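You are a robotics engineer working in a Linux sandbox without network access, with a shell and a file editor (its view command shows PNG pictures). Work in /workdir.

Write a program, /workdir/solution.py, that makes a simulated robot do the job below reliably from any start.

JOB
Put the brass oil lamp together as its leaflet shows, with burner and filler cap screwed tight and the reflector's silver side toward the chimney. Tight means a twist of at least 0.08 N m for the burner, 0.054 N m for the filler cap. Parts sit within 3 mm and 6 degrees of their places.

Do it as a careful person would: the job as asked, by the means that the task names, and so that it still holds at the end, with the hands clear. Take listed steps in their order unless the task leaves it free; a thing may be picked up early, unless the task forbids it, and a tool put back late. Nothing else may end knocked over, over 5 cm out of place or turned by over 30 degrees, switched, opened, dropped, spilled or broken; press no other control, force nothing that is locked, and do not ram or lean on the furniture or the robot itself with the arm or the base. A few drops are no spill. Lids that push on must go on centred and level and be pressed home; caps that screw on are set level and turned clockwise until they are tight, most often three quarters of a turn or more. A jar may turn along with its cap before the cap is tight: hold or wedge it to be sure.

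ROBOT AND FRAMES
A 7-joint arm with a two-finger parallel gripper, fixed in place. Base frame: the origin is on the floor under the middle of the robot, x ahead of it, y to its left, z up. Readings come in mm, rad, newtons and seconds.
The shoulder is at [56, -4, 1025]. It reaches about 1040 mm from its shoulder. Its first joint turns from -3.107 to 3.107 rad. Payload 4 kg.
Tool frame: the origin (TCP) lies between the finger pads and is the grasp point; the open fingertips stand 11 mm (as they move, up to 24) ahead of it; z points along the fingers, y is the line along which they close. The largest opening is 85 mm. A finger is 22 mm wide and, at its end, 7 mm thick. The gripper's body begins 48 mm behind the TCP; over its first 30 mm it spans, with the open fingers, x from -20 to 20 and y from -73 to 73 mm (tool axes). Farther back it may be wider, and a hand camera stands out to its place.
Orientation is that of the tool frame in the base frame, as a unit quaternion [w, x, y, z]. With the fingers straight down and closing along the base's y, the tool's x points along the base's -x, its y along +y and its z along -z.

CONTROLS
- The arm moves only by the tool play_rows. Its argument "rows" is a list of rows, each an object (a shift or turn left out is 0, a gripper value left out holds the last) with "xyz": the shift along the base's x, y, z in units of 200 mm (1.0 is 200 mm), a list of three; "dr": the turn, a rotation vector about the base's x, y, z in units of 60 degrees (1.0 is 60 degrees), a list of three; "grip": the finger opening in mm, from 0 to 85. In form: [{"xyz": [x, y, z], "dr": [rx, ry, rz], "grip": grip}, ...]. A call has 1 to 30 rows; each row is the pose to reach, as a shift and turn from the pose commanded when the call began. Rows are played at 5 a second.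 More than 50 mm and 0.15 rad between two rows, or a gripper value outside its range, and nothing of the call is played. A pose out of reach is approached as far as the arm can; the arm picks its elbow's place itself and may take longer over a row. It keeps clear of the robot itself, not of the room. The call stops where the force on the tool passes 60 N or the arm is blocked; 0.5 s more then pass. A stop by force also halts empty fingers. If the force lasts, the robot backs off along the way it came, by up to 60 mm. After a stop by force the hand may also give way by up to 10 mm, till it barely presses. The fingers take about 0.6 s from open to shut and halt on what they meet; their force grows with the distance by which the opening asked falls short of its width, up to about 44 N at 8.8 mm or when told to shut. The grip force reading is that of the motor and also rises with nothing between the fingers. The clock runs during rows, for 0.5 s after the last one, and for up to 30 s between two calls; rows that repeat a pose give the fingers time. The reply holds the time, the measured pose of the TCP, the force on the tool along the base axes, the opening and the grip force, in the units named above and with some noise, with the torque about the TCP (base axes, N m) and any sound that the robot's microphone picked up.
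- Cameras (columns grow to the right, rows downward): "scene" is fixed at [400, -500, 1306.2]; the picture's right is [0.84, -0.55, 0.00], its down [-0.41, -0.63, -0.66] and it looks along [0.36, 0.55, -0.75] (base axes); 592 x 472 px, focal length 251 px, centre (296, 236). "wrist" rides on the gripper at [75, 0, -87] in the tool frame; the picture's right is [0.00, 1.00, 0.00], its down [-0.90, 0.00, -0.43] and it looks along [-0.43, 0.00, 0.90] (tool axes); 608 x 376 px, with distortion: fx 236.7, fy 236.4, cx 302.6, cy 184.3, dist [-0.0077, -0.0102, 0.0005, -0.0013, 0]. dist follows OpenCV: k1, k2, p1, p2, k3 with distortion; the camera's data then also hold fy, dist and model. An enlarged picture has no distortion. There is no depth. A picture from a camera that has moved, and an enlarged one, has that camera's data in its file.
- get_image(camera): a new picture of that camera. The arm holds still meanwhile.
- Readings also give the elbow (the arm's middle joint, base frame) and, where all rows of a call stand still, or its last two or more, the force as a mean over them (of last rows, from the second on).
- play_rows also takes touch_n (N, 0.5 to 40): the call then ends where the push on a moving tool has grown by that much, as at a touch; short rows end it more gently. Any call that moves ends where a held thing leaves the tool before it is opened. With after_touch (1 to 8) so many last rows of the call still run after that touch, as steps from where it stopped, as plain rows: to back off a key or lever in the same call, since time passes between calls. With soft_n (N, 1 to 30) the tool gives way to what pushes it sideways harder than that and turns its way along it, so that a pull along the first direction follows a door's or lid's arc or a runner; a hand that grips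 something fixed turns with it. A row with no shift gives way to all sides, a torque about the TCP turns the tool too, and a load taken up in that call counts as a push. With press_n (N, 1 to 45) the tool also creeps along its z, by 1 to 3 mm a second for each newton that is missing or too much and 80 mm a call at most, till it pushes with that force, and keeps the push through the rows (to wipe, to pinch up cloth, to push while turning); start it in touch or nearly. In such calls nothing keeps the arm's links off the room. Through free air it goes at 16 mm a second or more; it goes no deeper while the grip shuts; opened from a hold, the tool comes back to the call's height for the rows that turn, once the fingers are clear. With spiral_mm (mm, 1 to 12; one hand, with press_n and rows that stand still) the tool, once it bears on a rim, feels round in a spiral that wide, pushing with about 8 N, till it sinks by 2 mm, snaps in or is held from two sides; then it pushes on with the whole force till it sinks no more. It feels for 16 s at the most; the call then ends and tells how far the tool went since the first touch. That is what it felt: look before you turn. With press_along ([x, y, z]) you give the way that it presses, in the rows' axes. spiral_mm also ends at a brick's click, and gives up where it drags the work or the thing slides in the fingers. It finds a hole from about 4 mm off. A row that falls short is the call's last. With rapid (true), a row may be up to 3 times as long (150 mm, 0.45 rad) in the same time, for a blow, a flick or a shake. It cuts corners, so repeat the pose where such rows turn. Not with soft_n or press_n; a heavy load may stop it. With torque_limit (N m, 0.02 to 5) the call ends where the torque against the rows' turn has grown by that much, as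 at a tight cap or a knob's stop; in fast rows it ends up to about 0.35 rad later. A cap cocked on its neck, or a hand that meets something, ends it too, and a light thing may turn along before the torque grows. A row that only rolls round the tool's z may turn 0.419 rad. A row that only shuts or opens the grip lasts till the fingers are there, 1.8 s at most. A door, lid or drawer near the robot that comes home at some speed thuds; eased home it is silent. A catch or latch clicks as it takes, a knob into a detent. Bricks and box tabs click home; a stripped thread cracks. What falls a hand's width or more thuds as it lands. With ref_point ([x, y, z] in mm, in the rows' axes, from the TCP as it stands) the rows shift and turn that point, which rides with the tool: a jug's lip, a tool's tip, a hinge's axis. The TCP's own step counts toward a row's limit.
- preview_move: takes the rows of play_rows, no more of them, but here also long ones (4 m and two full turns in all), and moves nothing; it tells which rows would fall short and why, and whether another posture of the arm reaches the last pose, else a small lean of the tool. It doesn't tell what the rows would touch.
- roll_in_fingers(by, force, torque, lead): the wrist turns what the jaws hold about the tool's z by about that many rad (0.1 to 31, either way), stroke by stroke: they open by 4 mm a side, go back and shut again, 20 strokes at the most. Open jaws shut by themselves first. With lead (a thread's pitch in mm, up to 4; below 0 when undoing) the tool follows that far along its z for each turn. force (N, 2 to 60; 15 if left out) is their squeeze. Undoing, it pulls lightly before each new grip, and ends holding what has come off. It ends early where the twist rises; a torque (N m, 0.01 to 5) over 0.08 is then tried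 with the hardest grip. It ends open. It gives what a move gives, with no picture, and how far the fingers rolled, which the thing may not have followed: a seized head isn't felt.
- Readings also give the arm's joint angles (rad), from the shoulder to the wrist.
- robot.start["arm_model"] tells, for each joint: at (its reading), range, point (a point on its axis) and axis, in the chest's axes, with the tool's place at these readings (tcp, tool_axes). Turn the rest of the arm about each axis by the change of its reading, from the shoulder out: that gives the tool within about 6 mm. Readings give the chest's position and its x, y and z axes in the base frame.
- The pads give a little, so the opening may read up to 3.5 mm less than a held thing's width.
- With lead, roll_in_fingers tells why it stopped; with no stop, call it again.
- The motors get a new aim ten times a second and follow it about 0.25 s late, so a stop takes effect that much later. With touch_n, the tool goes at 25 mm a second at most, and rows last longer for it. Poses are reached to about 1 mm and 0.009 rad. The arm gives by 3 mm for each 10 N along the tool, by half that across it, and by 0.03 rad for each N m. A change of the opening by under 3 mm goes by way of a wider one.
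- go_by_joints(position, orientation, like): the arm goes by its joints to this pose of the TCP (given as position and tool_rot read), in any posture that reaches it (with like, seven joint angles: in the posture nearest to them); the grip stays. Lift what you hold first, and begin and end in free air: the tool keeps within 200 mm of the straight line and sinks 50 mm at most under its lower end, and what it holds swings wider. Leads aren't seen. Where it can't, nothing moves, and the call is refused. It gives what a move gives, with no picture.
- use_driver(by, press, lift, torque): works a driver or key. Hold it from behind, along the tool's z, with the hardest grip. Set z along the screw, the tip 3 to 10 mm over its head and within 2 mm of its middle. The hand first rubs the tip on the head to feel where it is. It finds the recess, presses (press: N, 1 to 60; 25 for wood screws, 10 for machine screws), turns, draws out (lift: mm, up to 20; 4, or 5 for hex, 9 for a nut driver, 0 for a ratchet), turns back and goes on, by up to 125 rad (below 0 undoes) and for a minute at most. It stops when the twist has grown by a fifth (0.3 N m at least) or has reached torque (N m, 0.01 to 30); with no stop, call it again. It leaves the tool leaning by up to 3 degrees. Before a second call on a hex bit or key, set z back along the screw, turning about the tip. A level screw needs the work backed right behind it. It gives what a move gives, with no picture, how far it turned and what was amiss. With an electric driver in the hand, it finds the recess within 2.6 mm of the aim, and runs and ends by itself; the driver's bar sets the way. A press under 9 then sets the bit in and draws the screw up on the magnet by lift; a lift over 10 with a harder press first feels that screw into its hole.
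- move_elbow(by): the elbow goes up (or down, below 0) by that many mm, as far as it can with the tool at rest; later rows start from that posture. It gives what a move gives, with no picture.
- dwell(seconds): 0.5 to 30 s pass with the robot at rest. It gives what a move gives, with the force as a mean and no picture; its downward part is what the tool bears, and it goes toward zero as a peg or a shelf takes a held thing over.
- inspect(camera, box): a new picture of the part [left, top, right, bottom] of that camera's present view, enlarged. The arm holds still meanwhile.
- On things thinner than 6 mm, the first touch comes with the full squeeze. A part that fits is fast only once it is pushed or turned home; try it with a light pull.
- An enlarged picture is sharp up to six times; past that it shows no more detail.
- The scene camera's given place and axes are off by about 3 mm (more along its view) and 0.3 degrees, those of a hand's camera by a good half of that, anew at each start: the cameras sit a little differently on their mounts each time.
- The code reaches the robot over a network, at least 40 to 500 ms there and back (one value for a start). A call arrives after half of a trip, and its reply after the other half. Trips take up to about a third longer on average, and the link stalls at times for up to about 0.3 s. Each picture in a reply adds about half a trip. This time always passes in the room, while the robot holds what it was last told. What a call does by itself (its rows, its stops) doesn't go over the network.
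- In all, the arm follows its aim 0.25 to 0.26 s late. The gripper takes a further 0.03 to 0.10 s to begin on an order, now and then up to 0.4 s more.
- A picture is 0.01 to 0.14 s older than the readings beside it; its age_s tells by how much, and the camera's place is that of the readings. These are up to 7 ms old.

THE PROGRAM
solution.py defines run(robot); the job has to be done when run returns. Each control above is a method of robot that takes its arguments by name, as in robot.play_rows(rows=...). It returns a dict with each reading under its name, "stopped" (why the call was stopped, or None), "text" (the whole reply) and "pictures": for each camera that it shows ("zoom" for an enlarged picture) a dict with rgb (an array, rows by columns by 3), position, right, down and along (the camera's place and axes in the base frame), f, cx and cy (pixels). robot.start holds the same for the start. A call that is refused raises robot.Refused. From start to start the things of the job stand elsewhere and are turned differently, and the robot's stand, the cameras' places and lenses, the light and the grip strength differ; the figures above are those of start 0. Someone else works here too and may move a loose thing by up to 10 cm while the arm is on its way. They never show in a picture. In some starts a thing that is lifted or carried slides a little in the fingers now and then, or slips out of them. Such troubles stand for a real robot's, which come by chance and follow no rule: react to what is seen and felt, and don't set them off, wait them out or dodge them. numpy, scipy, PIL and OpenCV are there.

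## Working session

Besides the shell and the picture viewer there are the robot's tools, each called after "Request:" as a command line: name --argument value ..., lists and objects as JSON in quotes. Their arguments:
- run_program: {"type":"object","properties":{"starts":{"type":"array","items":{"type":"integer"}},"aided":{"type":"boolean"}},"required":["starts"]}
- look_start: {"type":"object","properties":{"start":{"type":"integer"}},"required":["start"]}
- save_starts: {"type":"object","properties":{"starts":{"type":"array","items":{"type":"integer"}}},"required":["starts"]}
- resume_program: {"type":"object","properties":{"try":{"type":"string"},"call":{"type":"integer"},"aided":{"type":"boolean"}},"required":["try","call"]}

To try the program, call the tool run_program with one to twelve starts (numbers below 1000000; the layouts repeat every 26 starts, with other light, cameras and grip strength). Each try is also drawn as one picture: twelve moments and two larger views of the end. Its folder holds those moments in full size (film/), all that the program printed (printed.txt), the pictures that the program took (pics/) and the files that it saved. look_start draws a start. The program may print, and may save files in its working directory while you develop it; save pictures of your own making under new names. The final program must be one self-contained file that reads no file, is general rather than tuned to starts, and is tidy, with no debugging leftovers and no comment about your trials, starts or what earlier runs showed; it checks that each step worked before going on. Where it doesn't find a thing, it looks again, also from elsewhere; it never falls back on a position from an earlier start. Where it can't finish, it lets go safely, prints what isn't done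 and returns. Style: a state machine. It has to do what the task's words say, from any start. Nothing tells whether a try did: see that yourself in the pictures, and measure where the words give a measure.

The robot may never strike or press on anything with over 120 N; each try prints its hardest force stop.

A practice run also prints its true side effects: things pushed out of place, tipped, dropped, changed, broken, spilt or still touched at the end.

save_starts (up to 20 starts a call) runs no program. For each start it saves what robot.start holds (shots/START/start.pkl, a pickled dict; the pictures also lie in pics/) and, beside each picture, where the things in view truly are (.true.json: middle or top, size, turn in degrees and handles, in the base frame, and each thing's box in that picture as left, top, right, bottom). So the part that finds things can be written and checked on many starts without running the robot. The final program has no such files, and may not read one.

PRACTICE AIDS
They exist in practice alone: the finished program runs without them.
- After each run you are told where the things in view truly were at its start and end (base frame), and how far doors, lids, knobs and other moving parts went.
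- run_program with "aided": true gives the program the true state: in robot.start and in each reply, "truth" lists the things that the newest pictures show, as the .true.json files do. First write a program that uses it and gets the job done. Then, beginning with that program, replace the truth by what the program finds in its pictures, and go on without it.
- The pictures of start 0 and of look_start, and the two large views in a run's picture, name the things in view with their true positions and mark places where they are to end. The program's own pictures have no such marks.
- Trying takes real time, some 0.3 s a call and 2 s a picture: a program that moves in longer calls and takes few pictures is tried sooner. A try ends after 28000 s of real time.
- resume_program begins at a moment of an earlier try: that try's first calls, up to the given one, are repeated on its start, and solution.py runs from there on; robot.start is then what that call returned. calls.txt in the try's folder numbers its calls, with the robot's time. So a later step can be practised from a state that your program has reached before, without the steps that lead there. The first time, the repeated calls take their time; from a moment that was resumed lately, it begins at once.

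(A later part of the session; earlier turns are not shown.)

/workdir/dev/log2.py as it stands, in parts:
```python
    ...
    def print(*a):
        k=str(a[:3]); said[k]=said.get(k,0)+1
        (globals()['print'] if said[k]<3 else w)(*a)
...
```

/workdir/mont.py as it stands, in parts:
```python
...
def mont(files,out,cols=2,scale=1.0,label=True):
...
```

Request:
run_program --starts '[83,84,85,86,87,88,89,90,91,92,93,94]'

```text
start 83: the program ran to its end; ended at 644 s after 289 calls; force stops 0; side effects: none; picture: runs/043_start83/film.png
truly, at the start (base frame, mm): lamp base middle [535.0, 57.0, 777.0], turned 126.0 degrees; round wick middle [521.0, 211.0, 767.0], turned -83.0 degrees; flame dome middle [534.0, -190.0, 757.0], turned -2.0 degrees; round reflector middle [571.0, 217.0, 803.0], turned -83.0 degrees; glass chimney middle [648.0, -125.0, 822.0], turned 131.0 degrees; filler cap middle [528.0, -65.0, 747.0], turned -64.0 degrees; burner middle [441.0, -136.0, 762.0], turned 93.0 degrees; lamp parts block middle [516.0, 210.0, 751.0], turned -83.0 degrees; oil lamp leaflet middle [845.0, -11.0, 873.0], turned -101.0 degrees
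truly, at the end (base frame, mm): lamp base middle [537.0, 56.0, 777.0], turned 125.0 degrees; round wick middle [537.0, 57.0, 832.0], turned 102.0 degrees; flame dome middle [537.0, 57.0, 844.0], turned 19.0 degrees; round reflector middle [503.0, 33.0, 855.0], turned 125.0 degrees; glass chimney middle [536.0, 56.0, 910.0], turned 150.0 degrees; filler cap middle [570.0, 30.0, 803.0], turned 121.0 degrees; burner middle [537.0, 56.0, 820.0], turned 68.0 degrees; lamp parts block middle [515.0, 210.0, 751.0], turned -82.0 degrees; oil lamp leaflet middle [845.0, -11.0, 873.0], turned -101.0 degrees
truly, parts that move: brown mailer left inner wall turns from 90 (shut) to 0 (open) degrees: -0 at the start, -0 to -0 on the way, -0 at the end; brown mailer left wall top turns from 90 (shut) to 0 (open) degrees: -0 at the start, -0 to -0 on the way, -0 at the end; brown mailer left back ear turns from 90 (shut) to 0 (open) degrees: 0 at the start, 0 to 0 on the way, 0 at the end; brown mailer left outer wall turns from 90 (shut) to 0 (open) degrees: -0 at the start, -0 to -0 on the way, -0 at the end; brown mailer left lid wing turns from 90 (shut) to 0 (open) degrees: 0 at the start, 0 to 0 on the way, 0 at the end; brown mailer left front ear turns from 90 (shut) to 0 (open) degrees: -0 at the start, -0 to -0 on the way, -0 at the end; brown mailer back wall turns from 90 (shut) to 0 (open) degrees: -0 at the start, -0 to -0 on the way, -0 at the end; brown mailer front wall turns from 90 (shut) to 0 (open) degrees: 0 at the start, 0 to 0 on the way, 0 at the end
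The lamp is assembled.

start 84: the program ran to its end; ended at 749 s after 324 calls; force stops 0; side effects: none; picture: runs/043_start84/film.png
truly, at the start (base frame, mm): lamp base middle [619.0, -30.0, 777.0], turned -167.0 degrees; round wick middle [624.0, 118.0, 767.0], turned -102.0 degrees; flame dome middle [731.0, 10.0, 757.0], turned -93.0 degrees; round reflector middle [673.0, 108.0, 803.0], turned -102.0 degrees; glass chimney middle [754.0, -170.0, 822.0], turned 61.0 degrees; filler cap middle [552.0, -237.0, 747.0], turned 28.0 degrees; burner middle [779.0, -71.0, 762.0], turned 23.0 degrees; lamp parts block middle [619.0, 119.0, 751.0], turned -102.0 degrees
truly, at the end (base frame, mm): lamp base middle [620.0, -29.0, 777.0], turned -169.0 degrees; round wick middle [621.0, -29.0, 832.0], turned 104.0 degrees; flame dome middle [619.0, -28.0, 844.0], turned -98.0 degrees; round reflector middle [629.0, -69.0, 855.0], turned -169.0 degrees; glass chimney middle [620.0, -28.0, 910.0], turned 72.0 degrees; filler cap middle [657.0, -9.0, 803.0], turned 129.0 degrees; burner middle [620.0, -29.0, 820.0], turned 170.0 degrees; lamp parts block middle [617.0, 120.0, 751.0], turned -102.0 degrees; oil lamp leaflet middle [962.0, -117.0, 873.0], turned -100.0 degrees
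truly, parts that move: brown mailer left inner wall turns from 90 (shut) to 0 (open) degrees: -0 at the start, -0 to -0 on the way, -0 at the end; brown mailer left wall top turns from 90 (shut) to 0 (open) degrees: -0 at the start, -0 to -0 on the way, -0 at the end; brown mailer left outer wall turns from 90 (shut) to 0 (open) degrees: -0 at the start, -0 to -0 on the way, -0 at the end; brown mailer left front ear turns from 90 (shut) to 0 (open) degrees: -0 at the start, -0 to -0 on the way, -0 at the end; brown mailer left back ear turns from 90 (shut) to 0 (open) degrees: 0 at the start, 0 to 0 on the way, 0 at the end; brown mailer left lid wing turns from 90 (shut) to 0 (open) degrees: 0 at the start, 0 to 0 on the way, 0 at the end; brown mailer front wall turns from 90 (shut) to 0 (open) degrees: 0 at the start, 0 to 0 on the way, 0 at the end
The lamp is assembled.

start 85: the program ran to its end; ended at 691 s after 322 calls; force stops 0; side effects: none; picture: runs/043_start85/film.png
truly, at the start (base frame, mm): lamp base middle [643.0, -183.0, 777.0], turned -149.0 degrees; round wick middle [618.0, 106.0, 767.0], turned -106.0 degrees; flame dome middle [609.0, -29.0, 757.0], turned 100.0 degrees; round reflector middle [667.0, 92.0, 803.0], turned -106.0 degrees; glass chimney middle [447.0, -66.0, 822.0], turned 82.0 degrees; filler cap middle [523.0, -64.0, 747.0], turned 11.0 degrees; burner middle [537.0, 51.0, 760.0], turned -79.0 degrees; lamp parts block middle [613.0, 107.0, 751.0], turned -106.0 degrees
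truly, at the end (base frame, mm): lamp base middle [647.0, -182.0, 777.0], turned -152.0 degrees; round wick middle [646.0, -182.0, 832.0], turned 85.0 degrees; flame dome middle [647.0, -182.0, 844.0], turned 87.0 degrees; round reflector middle [666.0, -218.0, 855.0], turned -152.0 degrees; glass chimney middle [647.0, -181.0, 910.0], turned 94.0 degrees; filler cap middle [677.0, -153.0, 803.0], turned 53.0 degrees; burner middle [647.0, -182.0, 820.0], turned -77.0 degrees; oil lamp leaflet middle [900.0, -31.0, 873.0], turned -92.0 degrees; painted rose tin middle [640.0, -395.0, 751.0], turned 0.0 degrees
truly, parts that move: brown mailer left inner wall turns from 90 (shut) to 0 (open) degrees: -0 at the start, -0 to -0 on the way, -0 at the end; brown mailer left wall top turns from 90 (shut) to 0 (open) degrees: -0 at the start, -0 to -0 on the way, -0 at the end; brown mailer left back ear turns from 90 (shut) to 0 (open) degrees: 0 at the start, 0 to 0 on the way, 0 at the end; brown mailer left outer wall turns from 90 (shut) to 0 (open) degrees: -0 at the start, -0 to -0 on the way, -0 at the end; brown mailer left lid wing turns from 90 (shut) to 0 (open) degrees: 0 at the start, 0 to 0 on the way, 0 at the end; brown mailer left front ear turns from 90 (shut) to 0 (open) degrees: -0 at the start, -0 to -0 on the way, -0 at the end
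The lamp is assembled.

start 86: the program ran to its end; ended at 738 s after 332 calls; force stops 0; side effects: none; picture: runs/043_start86/film.png
truly, at the start (base frame, mm): lamp base middle [683.0, -118.0, 777.0], turned -121.0 degrees; round wick middle [619.0, 73.0, 767.0], turned -83.0 degrees; flame dome middle [655.0, -300.0, 757.0], turned 118.0 degrees; round reflector middle [669.0, 79.0, 803.0], turned -83.0 degrees; glass chimney middle [746.0, -338.0, 822.0], turned -147.0 degrees; filler cap middle [538.0, -41.0, 747.0], turned 67.0 degrees; burner middle [525.0, -185.0, 762.0], turned -94.0 degrees; lamp parts block middle [614.0, 73.0, 751.0], turned -83.0 degrees
truly, at the end (base frame, mm): lamp base middle [684.0, -117.0, 777.0], turned -122.0 degrees; round wick middle [684.0, -116.0, 832.0], turned 99.0 degrees; flame dome middle [684.0, -117.0, 844.0], turned 177.0 degrees; round reflector middle [719.0, -139.0, 855.0], turned -122.0 degrees; glass chimney middle [685.0, -116.0, 910.0], turned -119.0 degrees; filler cap middle [695.0, -77.0, 803.0], turned -169.0 degrees; burner middle [684.0, -117.0, 820.0], turned -153.0 degrees; lamp parts block middle [611.0, 72.0, 751.0], turned -83.0 degrees; oil lamp leaflet middle [950.0, -146.0, 873.0], turned -86.0 degrees
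truly, parts that move: brown mailer left inner wall turns from 90 (shut) to 0 (open) degrees: -0 at the start, -0 to -0 on the way, -0 at the end; brown mailer left wall top turns from 90 (shut) to 0 (open) degrees: -0 at the start, -0 to -0 on the way, -0 at the end; brown mailer left outer wall turns from 90 (shut) to 0 (open) degrees: -0 at the start, -0 to -0 on the way, -0 at the end; brown mailer left front ear turns from 90 (shut) to 0 (open) degrees: -0 at the start, -0 to -0 on the way, -0 at the end; brown mailer left back ear turns from 90 (shut) to 0 (open) degrees: 0 at the start, 0 to 0 on the way, 0 at the end; brown mailer left lid wing turns from 90 (shut) to 0 (open) degrees: 0 at the start, 0 to 0 on the way, 0 at the end; brown mailer lid turns from 90 (shut) to 0 (open) degrees: -0 at the start, -0 to -0 on the way, -0 at the end
The lamp is assembled.

start 87: the program ran to its end; ended at 838 s after 329 calls; force stops 0; side effects: none; picture: runs/043_start87/film.png
truly, at the start (base frame, mm): lamp base middle [745.0, -89.0, 777.0], turned -112.0 degrees; round wick middle [664.0, 174.0, 767.0], turned -88.0 degrees; flame dome middle [700.0, 62.0, 757.0], turned -121.0 degrees; round reflector middle [714.0, 176.0, 803.0], turned -88.0 degrees; glass chimney middle [572.0, -108.0, 822.0], turned -2.0 degrees; filler cap middle [593.0, -336.0, 747.0], turned -30.0 degrees; burner middle [565.0, 55.0, 762.0], turned 120.0 degrees
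truly, at the end (base frame, mm): lamp base middle [701.0, -82.0, 777.0], turned -111.0 degrees; round wick middle [702.0, -82.0, 832.0], turned 102.0 degrees; flame dome middle [702.0, -82.0, 844.0], turned -142.0 degrees; round reflector middle [740.0, -96.0, 855.0], turned -111.0 degrees; glass chimney middle [702.0, -82.0, 910.0], turned 54.0 degrees; filler cap middle [704.0, -40.0, 803.0], turned 130.0 degrees; burner middle [701.0, -82.0, 820.0], turned 54.0 degrees; oil lamp leaflet middle [968.0, -9.0, 873.0], turned -97.0 degrees; lamp parts block middle [659.0, 174.0, 751.0], turned -88.0 degrees; painted rose tin middle [740.0, -345.0, 751.0], turned 0.0 degrees
truly, parts that move: brown mailer left inner wall turns from 90 (shut) to 0 (open) degrees: -0 at the start, -0 to -0 on the way, -0 at the end; brown mailer left wall top turns from 90 (shut) to 0 (open) degrees: -0 at the start, -0 to -0 on the way, -0 at the end; brown mailer left outer wall turns from 90 (shut) to 0 (open) degrees: -0 at the start, -0 to -0 on the way, -0 at the end; brown mailer left front ear turns from 90 (shut) to 0 (open) degrees: -0 at the start, -0 to -0 on the way, -0 at the end; brown mailer left back ear turns from 90 (shut) to 0 (open) degrees: 0 at the start, 0 to 0 on the way, 0 at the end; brown mailer left lid wing turns from 90 (shut) to 0 (open) degrees: 0 at the start, 0 to 0 on the way, 0 at the end; brown mailer front wall turns from 90 (shut) to 0 (open) degrees: 0 at the start, 0 to 0 on the way, 0 at the end
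The lamp is assembled.

start 88: the program ran to its end; ended at 892 s after 380 calls; force stops 0; side effects: none; picture: runs/043_start88/film.png
truly, at the start (base frame, mm): lamp base middle [734.0, 0.0, 777.0], turned -84.0 degrees; round wick middle [660.0, 125.0, 767.0], turned -88.0 degrees; flame dome middle [720.0, -130.0, 757.0], turned -63.0 degrees; round reflector middle [710.0, 127.0, 803.0], turned -88.0 degrees; glass chimney middle [627.0, -136.0, 822.0], turned 161.0 degrees; filler cap middle [754.0, -228.0, 747.0], turned -64.0 degrees; burner middle [782.0, 159.0, 762.0], turned -87.0 degrees
truly, at the end (base frame, mm): lamp base middle [696.0, 1.0, 777.0], turned -89.0 degrees; round wick middle [696.0, 0.0, 832.0], turned 109.0 degrees; flame dome middle [696.0, 0.0, 844.0], turned -44.0 degrees; round reflector middle [737.0, 2.0, 855.0], turned -89.0 degrees; glass chimney middle [695.0, 1.0, 910.0], turned -122.0 degrees; filler cap middle [683.0, 41.0, 803.0], turned -81.0 degrees; burner middle [696.0, 1.0, 820.0], turned 16.0 degrees; lamp parts block middle [654.0, 125.0, 751.0], turned -88.0 degrees; oil lamp leaflet middle [971.0, -28.0, 873.0], turned -93.0 degrees
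truly, parts that move: brown mailer left inner wall turns from 90 (shut) to 0 (open) degrees: -0 at the start, -0 to -0 on the way, -0 at the end; brown mailer left wall top turns from 90 (shut) to 0 (open) degrees: -0 at the start, -0 to -0 on the way, -0 at the end; brown mailer left front ear turns from 90 (shut) to 0 (open) degrees: -0 at the start, -0 to -0 on the way, -0 at the end; brown mailer left outer wall turns from 90 (shut) to 0 (open) degrees: -0 at the start, -0 to -0 on the way, -0 at the end; brown mailer left back ear turns from 90 (shut) to 0 (open) degrees: 0 at the start, 0 to 0 on the way, 0 at the end; brown mailer front wall turns from 90 (shut) to 0 (open) degrees: 0 at the start, 0 to 0 on the way, 0 at the end; brown mailer back wall turns from 90 (shut) to 0 (open) degrees: -0 at the start, -0 to -0 on the way, -0 at the end; brown mailer left lid wing turns from 90 (shut) to 0 (open) degrees: 0 at the start, 0 to 0 on the way, 0 at the end
The lamp is assembled.

start 89: the program ran to its end; ended at 710 s after 313 calls; force stops 0; side effects: none; picture: runs/043_start89/film.png
truly, at the start (base frame, mm): lamp base middle [712.0, -86.0, 777.0], turned -148.0 degrees; round wick middle [611.0, 114.0, 767.0], turned -93.0 degrees; flame dome middle [564.0, -161.0, 757.0], turned 83.0 degrees; round reflector middle [661.0, 111.0, 803.0], turned -93.0 degrees; glass chimney middle [575.0, -404.0, 822.0], turned -91.0 degrees; filler cap middle [519.0, 34.0, 747.0], turned -18.0 degrees; burner middle [501.0, -28.0, 762.0], turned -8.0 degrees; brown mailer left front ear middle [511.0, -555.0, 741.0], turned to -0.0 degrees (shut 90.0, open 0.0); brown mailer left inner wall middle [580.0, -494.0, 741.0], turned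 to -0.0 degrees (shut 90.0, open 0.0); brown mailer left wall top middle [580.0, -520.0, 741.0], turned to -0.0 degrees (shut 90.0, open 0.0)
truly, at the end (base frame, mm): lamp base middle [714.0, -85.0, 777.0], turned -153.0 degrees; round wick middle [714.0, -86.0, 832.0], turned 97.0 degrees; flame dome middle [715.0, -84.0, 844.0], turned 96.0 degrees; round reflector middle [733.0, -122.0, 855.0], turned -153.0 degrees; glass chimney middle [714.0, -85.0, 910.0], turned -20.0 degrees; filler cap middle [745.0, -57.0, 803.0], turned 8.0 degrees; burner middle [714.0, -85.0, 820.0], turned -116.0 degrees; oil lamp leaflet middle [942.0, -91.0, 873.0], turned -80.0 degrees; lamp parts block middle [604.0, 114.0, 751.0], turned -93.0 degrees
truly, parts that move: brown mailer left front ear turns from 90 (shut) to 0 (open) degrees: -0 at the start, -0 to -0 on the way, -0 at the end; brown mailer left inner wall turns from 90 (shut) to 0 (open) degrees: -0 at the start, -0 to -0 on the way, -0 at the end; brown mailer left wall top turns from 90 (shut) to 0 (open) degrees: -0 at the start, -0 to -0 on the way, -0 at the end; brown mailer left outer wall turns from 90 (shut) to 0 (open) degrees: -0 at the start, -0 to -0 on the way, -0 at the end; brown mailer left lid wing turns from 90 (shut) to 0 (open) degrees: 0 at the start, 0 to 0 on the way, 0 at the end; brown mailer left back ear turns from 90 (shut) to 0 (open) degrees: 0 at the start, 0 to 0 on the way, 0 at the end; brown mailer front wall turns from 90 (shut) to 0 (open) degrees: 0 at the start, 0 to 0 on the way, 0 at the end; brown mailer back wall turns from 90 (shut) to 0 (open) degrees: -0 at the start, -0 to -0 on the way, -0 at the end
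The lamp is assembled.

start 90: the program ran to its end; ended at 721 s after 335 calls; force stops 0; side effects: none; picture: runs/043_start90/film.png
truly, at the start (base frame, mm): lamp base middle [690.0, -125.0, 777.0], turned -177.0 degrees; round wick middle [553.0, 18.0, 767.0], turned -101.0 degrees; flame dome middle [548.0, -200.0, 757.0], turned 154.0 degrees; round reflector middle [602.0, 8.0, 803.0], turned -101.0 degrees; glass chimney middle [593.0, -403.0, 822.0], turned -137.0 degrees; filler cap middle [617.0, -228.0, 747.0], turned -14.0 degrees; burner middle [699.0, 41.0, 762.0], turned 90.0 degrees
truly, at the end (base frame, mm): lamp base middle [692.0, -124.0, 777.0], turned -177.0 degrees; round wick middle [692.0, -124.0, 832.0], turned 97.0 degrees; flame dome middle [692.0, -125.0, 844.0], turned 157.0 degrees; round reflector middle [694.0, -168.0, 855.0], turned -177.0 degrees; glass chimney middle [692.0, -123.0, 910.0], turned -134.0 degrees; filler cap middle [731.0, -110.0, 803.0], turned 139.0 degrees; burner middle [692.0, -124.0, 820.0], turned 77.0 degrees; oil lamp leaflet middle [919.0, -205.0, 873.0], turned -104.0 degrees; lamp parts block middle [547.0, 19.0, 751.0], turned -101.0 degrees
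truly, parts that move: brown mailer left inner wall turns from 90 (shut) to 0 (open) degrees: -0 at the start, -0 to -0 on the way, -0 at the end; brown mailer left wall top turns from 90 (shut) to 0 (open) degrees: -0 at the start, -0 to -0 on the way, -0 at the end; brown mailer left front ear turns from 90 (shut) to 0 (open) degrees: -0 at the start, -0 to -0 on the way, -0 at the end; brown mailer left outer wall turns from 90 (shut) to 0 (open) degrees: -0 at the start, -0 to -0 on the way, -0 at the end; brown mailer left back ear turns from 90 (shut) to 0 (open) degrees: 0 at the start, 0 to 0 on the way, 0 at the end; brown mailer left lid wing turns from 90 (shut) to 0 (open) degrees: 0 at the start, 0 to 0 on the way, 0 at the end; brown mailer back wall turns from 90 (shut) to 0 (open) degrees: -0 at the start, -0 to -0 on the way, -0 at the end
The lamp is assembled.

start 91: the program ran to its end; ended at 798 s after 324 calls; force stops 0; side effects: none; picture: runs/043_start91/film.png
truly, at the start (base frame, mm): lamp base middle [582.0, -42.0, 777.0], turned -12.0 degrees; round wick middle [655.0, 107.0, 767.0], turned -76.0 degrees; flame dome middle [699.0, -63.0, 757.0], turned -159.0 degrees; round reflector middle [704.0, 119.0, 803.0], turned -76.0 degrees; glass chimney middle [735.0, -157.0, 822.0], turned 128.0 degrees; filler cap middle [568.0, -162.0, 747.0], turned -89.0 degrees; burner middle [560.0, 165.0, 760.0], turned 32.0 degrees; lamp parts block middle [650.0, 106.0, 751.0], turned -76.0 degrees
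truly, at the end (base frame, mm): lamp base middle [583.0, -42.0, 777.0], turned -12.0 degrees; round wick middle [583.0, -42.0, 832.0], turned 63.0 degrees; flame dome middle [584.0, -42.0, 844.0], turned -156.0 degrees; round reflector middle [592.0, -2.0, 855.0], turned -12.0 degrees; glass chimney middle [584.0, -42.0, 910.0], turned 146.0 degrees; filler cap middle [541.0, -46.0, 803.0], turned 109.0 degrees; burner middle [583.0, -42.0, 820.0], turned 108.0 degrees; lamp parts block middle [650.0, 105.0, 751.0], turned -75.0 degrees; oil lamp leaflet middle [945.0, -33.0, 873.0], turned -91.0 degrees
truly, parts that move: brown mailer left inner wall turns from 90 (shut) to 0 (open) degrees: -0 at the start, -0 to -0 on the way, -0 at the end; brown mailer left wall top turns from 90 (shut) to 0 (open) degrees: -0 at the start, -0 to -0 on the way, -0 at the end; brown mailer left outer wall turns from 90 (shut) to 0 (open) degrees: -0 at the start, -0 to -0 on the way, -0 at the end; brown mailer left front ear turns from 90 (shut) to 0 (open) degrees: -0 at the start, -0 to -0 on the way, -0 at the end; brown mailer left back ear turns from 90 (shut) to 0 (open) degrees: 0 at the start, 0 to 0 on the way, 0 at the end; brown mailer left lid wing turns from 90 (shut) to 0 (open) degrees: 0 at the start, 0 to 0 on the way, 0 at the end
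The lamp is assembled.

start 92: the program ran to its end; ended at 841 s after 364 calls; force stops 0; side effects: none; picture: runs/043_start92/film.png
truly, at the start (base frame, mm): lamp base middle [718.0, 12.0, 777.0], turned -152.0 degrees; round wick middle [680.0, 194.0, 767.0], turned -119.0 degrees; flame dome middle [594.0, -222.0, 757.0], turned -128.0 degrees; round reflector middle [724.0, 169.0, 803.0], turned -119.0 degrees; glass chimney middle [560.0, -59.0, 822.0], turned -162.0 degrees; filler cap middle [661.0, -277.0, 747.0], turned 169.0 degrees; burner middle [573.0, 175.0, 762.0], turned -172.0 degrees; lamp parts block middle [676.0, 196.0, 751.0], turned -119.0 degrees
truly, at the end (base frame, mm): lamp base middle [720.0, 13.0, 777.0], turned -155.0 degrees; round wick middle [720.0, 13.0, 832.0], turned 101.0 degrees; flame dome middle [719.0, 13.0, 844.0], turned -110.0 degrees; round reflector middle [737.0, -24.0, 855.0], turned -155.0 degrees; glass chimney middle [720.0, 12.0, 910.0], turned -155.0 degrees; filler cap middle [751.0, 41.0, 803.0], turned -75.0 degrees; burner middle [720.0, 13.0, 820.0], turned 48.0 degrees; lamp parts block middle [674.0, 198.0, 751.0], turned -119.0 degrees; oil lamp leaflet middle [982.0, 55.0, 873.0], turned -99.0 degrees
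truly, parts that move: brown mailer left inner wall turns from 90 (shut) to 0 (open) degrees: -0 at the start, -0 to -0 on the way, -0 at the end; brown mailer left wall top turns from 90 (shut) to 0 (open) degrees: -0 at the start, -0 to -0 on the way, -0 at the end; brown mailer left outer wall turns from 90 (shut) to 0 (open) degrees: -0 at the start, -0 to -0 on the way, -0 at the end; brown mailer left front ear turns from 90 (shut) to 0 (open) degrees: -0 at the start, -0 to -0 on the way, -0 at the end; brown mailer left back ear turns from 90 (shut) to 0 (open) degrees: 0 at the start, 0 to 0 on the way, 0 at the end; brown mailer front wall turns from 90 (shut) to 0 (open) degrees: 0 at the start, 0 to 0 on the way, 0 at the end; brown mailer left lid wing turns from 90 (shut) to 0 (open) degrees: 0 at the start, 0 to 0 on the way, 0 at the end; brown mailer back wall turns from 90 (shut) to 0 (open) degrees: -0 at the start, -0 to -0 on the way, -0 at the end
The lamp is assembled.

start 93: the program ran to its end; ended at 845 s after 376 calls; force stops 0; side effects: none; picture: runs/043_start93/film.png
truly, at the start (base frame, mm): lamp base middle [544.0, -12.0, 777.0], turned -83.0 degrees; round wick middle [502.0, 168.0, 767.0], turned -91.0 degrees; flame dome middle [676.0, -118.0, 757.0], turned -105.0 degrees; round reflector middle [552.0, 167.0, 803.0], turned -91.0 degrees; glass chimney middle [622.0, -253.0, 822.0], turned 127.0 degrees; filler cap middle [598.0, -143.0, 747.0], turned -145.0 degrees; burner middle [654.0, 152.0, 762.0], turned -128.0 degrees; painted rose tin middle [640.0, -345.0, 751.0], turned 0.0 degrees; brown mailer left inner wall middle [530.0, -444.0, 741.0], turned to -0.0 degrees (shut 90.0, open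 0.0); brown mailer left wall top middle [530.0, -470.0, 741.0], turned to -0.0 degrees (shut 90.0, open 0.0); brown mailer left outer wall middle [530.0, -497.0, 741.0], turned to -0.0 degrees (shut 90.0, open 0.0); brown mailer left front ear middle [461.0, -505.0, 741.0], turned to -0.0 degrees (shut 90.0, open 0.0); brown mailer left back ear middle [599.0, -505.0, 741.0], turned to 0.0 degrees (shut 90.0, open 0.0)
truly, at the end (base frame, mm): lamp base middle [545.0, -12.0, 777.0], turned -83.0 degrees; round wick middle [545.0, -12.0, 832.0], turned 94.0 degrees; flame dome middle [544.0, -12.0, 844.0], turned -97.0 degrees; round reflector middle [585.0, -7.0, 855.0], turned -83.0 degrees; glass chimney middle [544.0, -13.0, 910.0], turned 127.0 degrees; filler cap middle [528.0, 26.0, 803.0], turned 11.0 degrees; burner middle [545.0, -12.0, 820.0], turned 173.0 degrees; lamp parts block middle [494.0, 168.0, 751.0], turned -91.0 degrees; oil lamp leaflet middle [906.0, -13.0, 873.0], turned -93.0 degrees
truly, parts that move: brown mailer left inner wall turns from 90 (shut) to 0 (open) degrees: -0 at the start, -0 to -0 on the way, -0 at the end; brown mailer left wall top turns from 90 (shut) to 0 (open) degrees: -0 at the start, -0 to -0 on the way, -0 at the end; brown mailer left outer wall turns from 90 (shut) to 0 (open) degrees: -0 at the start, -0 to -0 on the way, -0 at the end; brown mailer left front ear turns from 90 (shut) to 0 (open) degrees: -0 at the start, -0 to -0 on the way, -0 at the end; brown mailer left back ear turns from 90 (shut) to 0 (open) degrees: 0 at the start, 0 to 0 on the way, 0 at the end; brown mailer left lid wing turns from 90 (shut) to 0 (open) degrees: 0 at the start, 0 to 0 on the way, 0 at the end; blender drive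 turns from 0 (shut) to 180 (open) degrees: -0 at the start, -0 to -0 on the way, -0 at the end; brown mailer front wall turns from 90 (shut) to 0 (open) degrees: 0 at the start, 0 to 0 on the way, 0 at the end
The lamp is assembled.

start 94: the program ran to its end; ended at 683 s after 322 calls; force stops 0; side effects: none; picture: runs/043_start94/film.png
truly, at the start (base frame, mm): lamp base middle [683.0, 105.0, 777.0], turned -175.0 degrees; round wick middle [511.0, 179.0, 767.0], turned -87.0 degrees; flame dome middle [535.0, 77.0, 757.0], turned 74.0 degrees; round reflector middle [562.0, 181.0, 803.0], turned -87.0 degrees; glass chimney middle [447.0, -196.0, 822.0], turned 115.0 degrees; filler cap middle [521.0, -359.0, 747.0], turned -87.0 degrees; burner middle [418.0, -65.0, 762.0], turned -48.0 degrees; painted rose tin middle [640.0, -345.0, 751.0], turned 0.0 degrees; brown mailer left inner wall middle [530.0, -444.0, 741.0], turned to -0.0 degrees (shut 90.0, open 0.0); brown mailer left wall top middle [530.0, -470.0, 741.0], turned to -0.0 degrees (shut 90.0, open 0.0); brown mailer left outer wall middle [530.0, -498.0, 741.0], turned to -0.0 degrees (shut 90.0, open 0.0); brown mailer left front ear middle [461.0, -505.0, 741.0], turned to -0.0 degrees (shut 90.0, open 0.0); brown mailer left back ear middle [599.0, -505.0, 741.0], turned to 0.0 degrees (shut 90.0, open 0.0); brown mailer left lid wing middle [670.0, -516.0, 741.0], turned to 0.0 degrees (shut 90.0, open 0.0); brown mailer front wall middle [460.0, -600.0, 741.0], turned to 0.0 degrees (shut 90.0, open 0.0); brown mailer middle [530.0, -600.0, 741.0], turned -90.0 degrees
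truly, at the end (base frame, mm): lamp base middle [685.0, 106.0, 777.0], turned -176.0 degrees; round wick middle [684.0, 106.0, 832.0], turned 112.0 degrees; flame dome middle [685.0, 106.0, 844.0], turned 63.0 degrees; round reflector middle [687.0, 65.0, 855.0], turned -176.0 degrees; glass chimney middle [685.0, 106.0, 910.0], turned 179.0 degrees; filler cap middle [724.0, 121.0, 803.0], turned 115.0 degrees; burner middle [685.0, 106.0, 820.0], turned -44.0 degrees; oil lamp leaflet middle [889.0, 22.0, 873.0], turned -91.0 degrees; lamp parts block middle [505.0, 178.0, 751.0], turned -87.0 degrees; blender drive middle [860.0, 460.0, 1046.0], turned to -0.0 degrees (shut 0.0, open 180.0); blender jug middle [860.0, 485.0, 1153.0], turned 90.0 degrees; blender middle [860.0, 460.0, 975.0], turned 90.0 degrees
truly, parts that move: brown mailer left inner wall turns from 90 (shut) to 0 (open) degrees: -0 at the start, -0 to -0 on the way, -0 at the end; brown mailer left wall top turns from 90 (shut) to 0 (open) degrees: -0 at the start, -0 to -0 on the way, -0 at the end; brown mailer left outer wall turns from 90 (shut) to 0 (open) degrees: -0 at the start, -0 to -0 on the way, -0 at the end; brown mailer left front ear turns from 90 (shut) to 0 (open) degrees: -0 at the start, -0 to -0 on the way, -0 at the end; brown mailer left back ear turns from 90 (shut) to 0 (open) degrees: 0 at the start, 0 to 0 on the way, 0 at the end; brown mailer left lid wing turns from 90 (shut) to 0 (open) degrees: 0 at the start, 0 to 0 on the way, 0 at the end; brown mailer front wall turns from 90 (shut) to 0 (open) degrees: 0 at the start, 0 to 0 on the way, 0 at the end; blender drive turns from 0 (shut) to 180 (open) degrees: -0 at the start, -0 to -0 on the way, -0 at the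 end
The lamp is assembled.
```

```bash
cd /workdir && ls runs/043_start88 runs/043_start88/film | head -40; head -c 1500 runs/043_start88/calls.txt; echo; grep -n -i "thud\|left the\|crack\|clink" runs/043_*/calls.txt | cut -c1-260 | head -30
```

```text
runs/043_start88:
calls.txt
film
film.png
pics
printed.txt
solution.py

runs/043_start88/film:
00_0s.png
01_32s.png
02_85s.png
03_141s.png
04_183s.png
05_234s.png
06_294s.png
07_368s.png
08_464s.png
09_577s.png
10_748s.png
11_892s.png
1 1.1 s play_rows
2 11.9 s go_by_joints
3 12.1 s inspect
4 14.7 s play_rows
5 14.9 s inspect
6 17.8 s play_rows
7 18.0 s inspect
8 20.6 s play_rows
9 20.9 s inspect
10 22.1 s play_rows
11 24.6 s play_rows
12 24.8 s inspect
13 26.0 s play_rows
14 28.8 s play_rows
15 29.1 s inspect
16 31.9 s play_rows
17 32.1 s inspect
18 34.7 s play_rows
19 35.0 s inspect
20 67.3 s play_rows
21 71.9 s play_rows
22 73.0 s play_rows
23 73.2 s inspect
24 78.3 s play_rows
25 80.3 s play_rows
26 80.5 s inspect
27 85.0 s play_rows
28 86.9 s play_rows
29 87.1 s inspect
30 89.4 s play_rows
31 93.5 s play_rows
32 93.8 s inspect
33 125.4 s play_rows
34 126.5 s play_rows
35 131.5 s play_rows
36 133.8 s play_rows
37 134.0 s inspect
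38 138.1 s play_rows
39 140.0 s play_rows
40 141.1 s play_rows
41 141.3 s inspect
42 143.7 s dwell
43 145.2 s play_rows
44 146.9 s play_rows
45 149.7 s play_rows
46 153.8 s play_rows
47 155.8 s play_rows
48 156.0 s inspect
49 156.6 s inspect
50 156.9 s inspect
51 161.5 s play_rows
52 162.7 s play_rows
53 165.3 s play_rows
54 166.6 s play_rows
55 167.9 s play_rows
56 173.3 s play_rows
57 175.7 s play_rows
58 176.8 s play_rows
59 177.1 s inspect
60 179.4 s play_rows
61 180.6 s play_rows
62 181.7 s play_rows
63 183.0 s play_rows
64 189.3 s play_rows
65 195.6 s play_rows
66 197.1 s play_rows
67 198.2 s play_rows
68 199.7 s play_rows
69 201.0 s play_rows
70 206.4 s play_rows
71 211.0 s play_rows
72 211.2 s inspect
73 213.3 s play_rows
74 214.5 s play_rows
75 215.8 s play_rows
76 222
```

View /workdir/runs/043_start88/film.png

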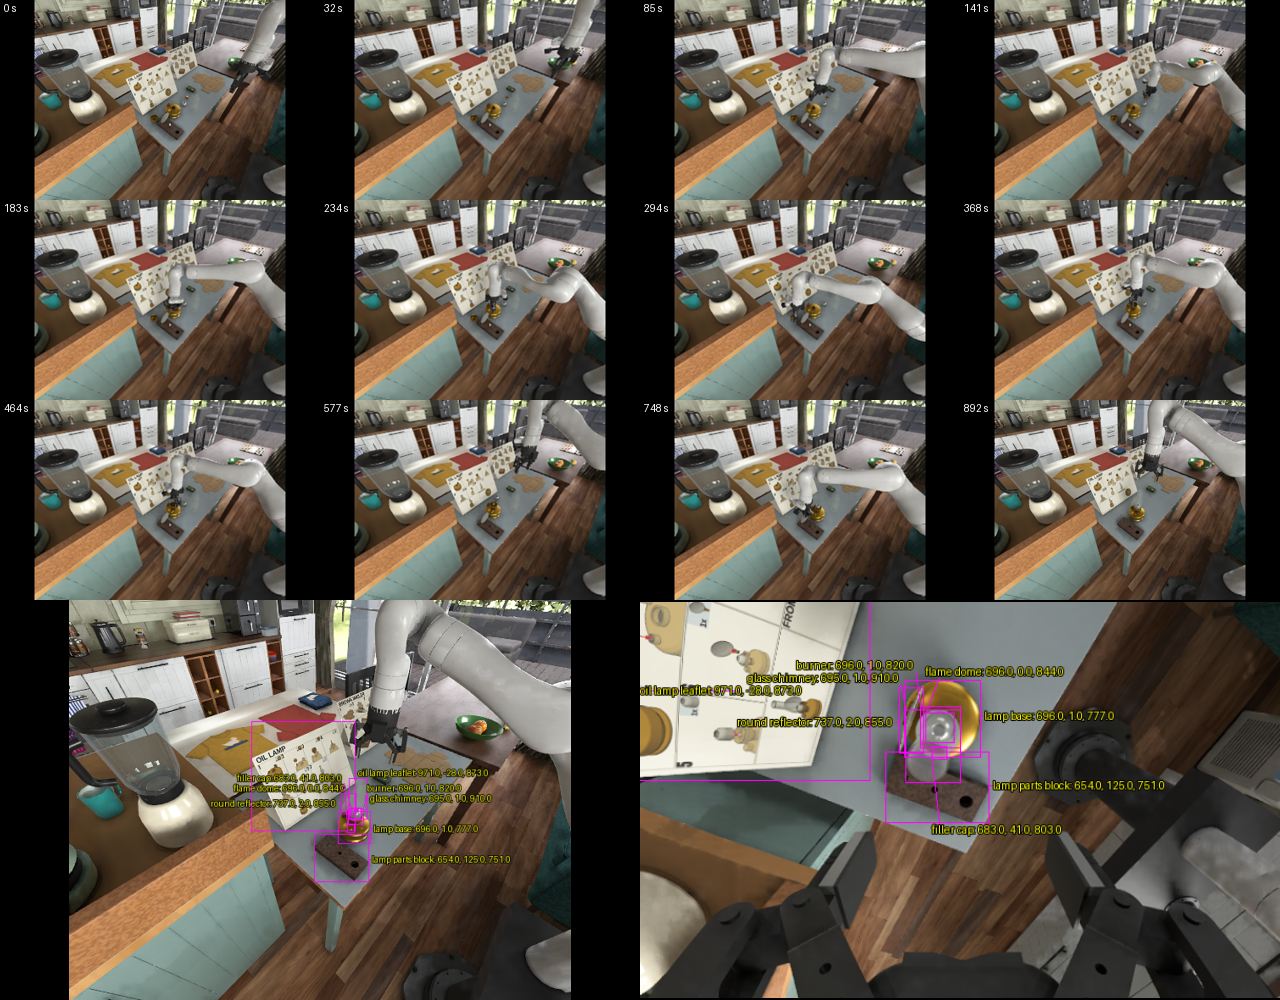

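```bash
cd /workdir && for r in runs/043_*; do echo "$r surveys at: $(grep go_by_joints $r/calls.txt | awk '{printf "%s(%ss) ",$1,$2}') dwells at: $(grep dwell $r/calls.txt | awk '{printf "%s ",$1}')"; done; ls runs/043_start88/pics | head -8; ls runs/043_start88/pics | wc -l; cat runs/043_start88/pics/$(ls runs/043_start88/pics | grep json | sed -n 20p); cat mont.py
python - <<'E'
import numpy as np
D={83:((537,56,125),(537,57),(537,57),(503,33,125),(536,56),(570,30),(537,56)),
84:((620,-29,-169),(621,-29),(619,-28),(629,-69,-169),(620,-28),(657,-9),(620,-29)),
85:((647,-182,-152),(646,-182),(647,-182),(666,-218,-152),(647,-181),(677,-153),(647,-182)),
86:((684,-117,-122),(684,-116),(684,-117),(719,-139,-122),(685,-116),(695,-77),(684,-117)),
87:((701,-82,-111),(702,-82),(702,-82),(740,-96,-111),(702,-82),(704,-40),(701,-82)),
88:((696,1,-89),(696,0),(696,0),(737,2,-89),(695,1),(683,41),(696,1)),
89:((714,-85,-153),(714,-86),(715,-84),(733,-122,-153),(714,-85),(745,-57),(714,-85)),
90:((692,-124,-177),(692,-124),(692,-125),(694,-168,-177),(692,-123),(731,-110),(692,-124)),
91:((583,-42,-12),(583,-42),(584,-42),(592,-2,-12),(584,-42),(541,-46),(583,-42)),
92:((720,13,-155),(720,13),(719,13),(737,-24,-155),(720,12),(751,41),(720,13)),
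93:((545,-12,-83),(545,-12),(544,-12),(585,-7,-83),(544,-13),(528,26),(545,-12)),
94:((685,106,-176),(684,106),(685,106),(687,65,-176),(685,106),(724,121),(685,106))}
S=[(0,0),(0,0),(0,42.5),(0,0),(-40,-12),(0,0)]
for s,(b,*P) in D.items():
    a=np.radians(b[2]); R=np.array([[np.cos(a),np.sin(a)],[-np.sin(a),np.cos(a)]])
    print(s,[round(float(np.linalg.norm(R@(np.array(p[:2])-b[:2])-q)),1) for p,q in zip(P,S)],'refl yaw',P[2][2]-b[2])
E
```

```text
runs/043_start83 surveys at: 2(10.2s)  dwells at: 41 104 107 174 177 203 231 234 265 
runs/043_start84 surveys at: 2(10.2s)  dwells at: 40 113 116 201 204 234 264 267 295 
runs/043_start85 surveys at: 2(9.3s)  dwells at: 44 106 109 195 198 230 265 268 302 
runs/043_start86 surveys at: 2(10.2s) 51(149.9s)  dwells at: 43 79 138 141 213 216 248 277 280 311 
runs/043_start87 surveys at: 2(9.8s)  dwells at: 42 97 100 173 176 209 249 252 307 
runs/043_start88 surveys at: 2(11.9s) 236(581.5s)  dwells at: 42 111 114 193 196 268 309 312 351 
runs/043_start89 surveys at: 2(10.0s)  dwells at: 46 115 118 191 194 225 256 259 288 
runs/043_start90 surveys at: 2(10.6s)  dwells at: 43 140 143 216 219 252 281 284 309 
runs/043_start91 surveys at: 2(10.0s)  dwells at: 41 110 113 193 196 227 264 267 297 
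runs/043_start92 surveys at: 2(10.3s) 311(720.5s)  dwells at: 43 113 116 183 186 214 241 244 302 339 
runs/043_start93 surveys at: 2(10.6s) 117(296.3s)  dwells at: 46 109 150 153 223 226 254 283 286 351 
runs/043_start94 surveys at: 2(10.5s)  dwells at: 43 119 122 206 209 241 272 275 302 
000_scene.json
000_scene.png
000_wrist.json
000_wrist.png
004_zoom.json
004_zoom.png
006_zoom.json
006_zoom.png
158
{"position": [658.8, 86.3, 927.8], "right": [0.6341, 0.7733, 0.0006], "down": [0.6969, -0.5718, 0.4327], "along": [0.3351, -0.274, -0.9015], "f": 441.0, "cx": 353.8, "cy": 112.5, "age_s": 0.067}import sys
from PIL import Image, ImageDraw
def mont(files,out,cols=2,scale=1.0,label=True):
    ims=[Image.open(f).convert('RGB') for f in files]
    ims=[i.resize((int(i.width*scale),int(i.height*scale)),Image.LANCZOS) for i in ims]
    w=max(i.width for i in ims);h=max(i.height for i in ims)
    rows=(len(ims)+cols-1)//cols
    M=Image.new('RGB',(w*cols,h*rows))
    for k,i in enumerate(ims):
        if label: ImageDraw.Draw(i).text((3,3),'/'.join(files[k].split('/')[-3:]),fill=(255,255,0))
        M.paste(i,((k%cols)*w,(k//cols)*h))
    M.save(out)
if __name__=='__main__':
    mont(sys.argv[4:],sys.argv[1],int(sys.argv[2]),float(sys.argv[3]))
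83 [1.0, 1.0, 1.6, 1.0, 0.3, 0.0] refl yaw 0
84 [1.0, 1.4, 1.9, 1.0, 0.6, 0.0] refl yaw 0
85 [1.0, 0.0, 1.8, 1.0, 0.5, 0.0] refl yaw 0
86 [1.0, 0.0, 1.2, 1.4, 0.3, 0.0] refl yaw 0
87 [1.0, 1.0, 1.4, 1.0, 0.4, 0.0] refl yaw 0
88 [1.0, 1.0, 1.5, 1.0, 0.4, 0.0] refl yaw 0
89 [1.0, 1.4, 0.9, 0.0, 1.2, 0.0] refl yaw 0
90 [0.0, 1.0, 1.6, 1.0, 0.3, 0.0] refl yaw 0
91 [0.0, 1.0, 1.6, 1.0, 0.7, 0.0] refl yaw 0
92 [0.0, 1.0, 1.8, 1.0, 0.3, 0.0] refl yaw 0
93 [0.0, 1.0, 2.2, 1.4, 0.3, 0.0] refl yaw 0
94 [1.0, 0.0, 1.7, 0.0, 0.2, 0.0] refl yaw 0
```

```bash
cd /workdir && python - <<'E'
import glob,sys
from mont import mont
fs=[]
for s,c in ((86,51),(88,236),(92,311),(93,117)):
    r=f'runs/043_start{s}'
    calls=[l.split() for l in open(r+'/calls.txt')]
    ins=[int(l[0]) for l in calls if l[3]=='inspect']
    pics=sorted(glob.glob(r+'/pics/*_zoom.png'))
    assert len(pics)==len(ins),(len(pics),len(ins))
    k=max(i for i,n in enumerate(ins) if n<c)
    print(s,[(l[0],l[1],l[3][:4]) for l in calls[c-22:c]])
    fs+=pics[k-3:k+1]
mont(fs,'/tmp/m.png',4,0.55)
fs=[sorted(glob.glob(f'runs/043_start{s}/pics/*_zoom.png'))[-1] for s in range(83,95)]
mont(fs,'/tmp/m2.png',3,0.7)
E
```

```text
86 [('30', '80.9', 'insp'), ('31', '83.0', 'play'), ('32', '86.9', 'play'), ('33', '87.0', 'insp'), ('34', '118.4', 'play'), ('35', '119.4', 'play'), ('36', '124.2', 'play'), ('37', '126.3', 'play'), ('38', '126.4', 'insp'), ('39', '130.3', 'play'), ('40', '132.0', 'play'), ('41', '133.0', 'play'), ('42', '133.1', 'insp'), ('43', '135.3', 'dwel'), ('44', '136.5', 'play'), ('45', '138.1', 'play'), ('46', '139.4', 'play'), ('47', '141.0', 'play'), ('48', '142.4', 'play'), ('49', '145.6', 'play'), ('50', '149.0', 'play'), ('51', '149.9', 'go_b')]
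88 [('215', '545.6', 'play'), ('216', '546.7', 'play'), ('217', '546.9', 'insp'), ('218', '549.3', 'play'), ('219', '551.2', 'play'), ('220', '555.0', 'play'), ('221', '557.3', 'play'), ('222', '557.5', 'insp'), ('223', '561.1', 'play'), ('224', '563.3', 'play'), ('225', '564.4', 'play'), ('226', '565.5', 'play'), ('227', '565.7', 'insp'), ('228', '567.4', 'play'), ('229', '568.6', 'play'), ('230', '570.5', 'play'), ('231', '571.7', 'play'), ('232', '571.9', 'insp'), ('233', '573.4', 'play'), ('234', '576.5', 'play'), ('235', '580.3', 'play'), ('236', '581.5', 'go_b')]
92 [('290', '678.0', 'insp'), ('291', '683.2', 'play'), ('292', '684.2', 'play'), ('293', '684.4', 'insp'), ('294', '687.5', 'play'), ('295', '688.6', 'play'), ('296', '692.7', 'play'), ('297', '692.9', 'insp'), ('298', '697.3', 'play'), ('299', '700.1', 'play'), ('300', '701.2', 'play'), ('301', '701.4', 'insp'), ('302', '703.7', 'dwel'), ('303', '705.5', 'play'), ('304', '707.2', 'play'), ('305', '709.6', 'play'), ('306', '711.1', 'play'), ('307', '712.8', 'play'), ('308', '714.2', 'play'), ('309', '716.1', 'play'), ('310', '719.4', 'play'), ('311', '720.5', 'go_b')]
93 [('96', '254.3', 'play'), ('97', '254.5', 'insp'), ('98', '259.7', 'play'), ('99', '259.8', 'insp'), ('100', '262.1', 'play'), ('101', '264.2', 'play'), ('102', '268.1', 'play'), ('103', '270.1', 'play'), ('104', '270.3', 'insp'), ('105', '275.6', 'play'), ('106', '277.9', 'play'), ('107', '278.9', 'play'), ('108', '279.1', 'insp'), ('109', '281.5', 'dwel'), ('110', '282.9', 'play'), ('111', '285.1', 'play'), ('112', '286.6', 'play'), ('113', '288.2', 'play'), ('114', '289.5', 'play'), ('115', '292.6', 'play'), ('116', '295.0', 'play'), ('117', '296.3', 'go_b')]
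```

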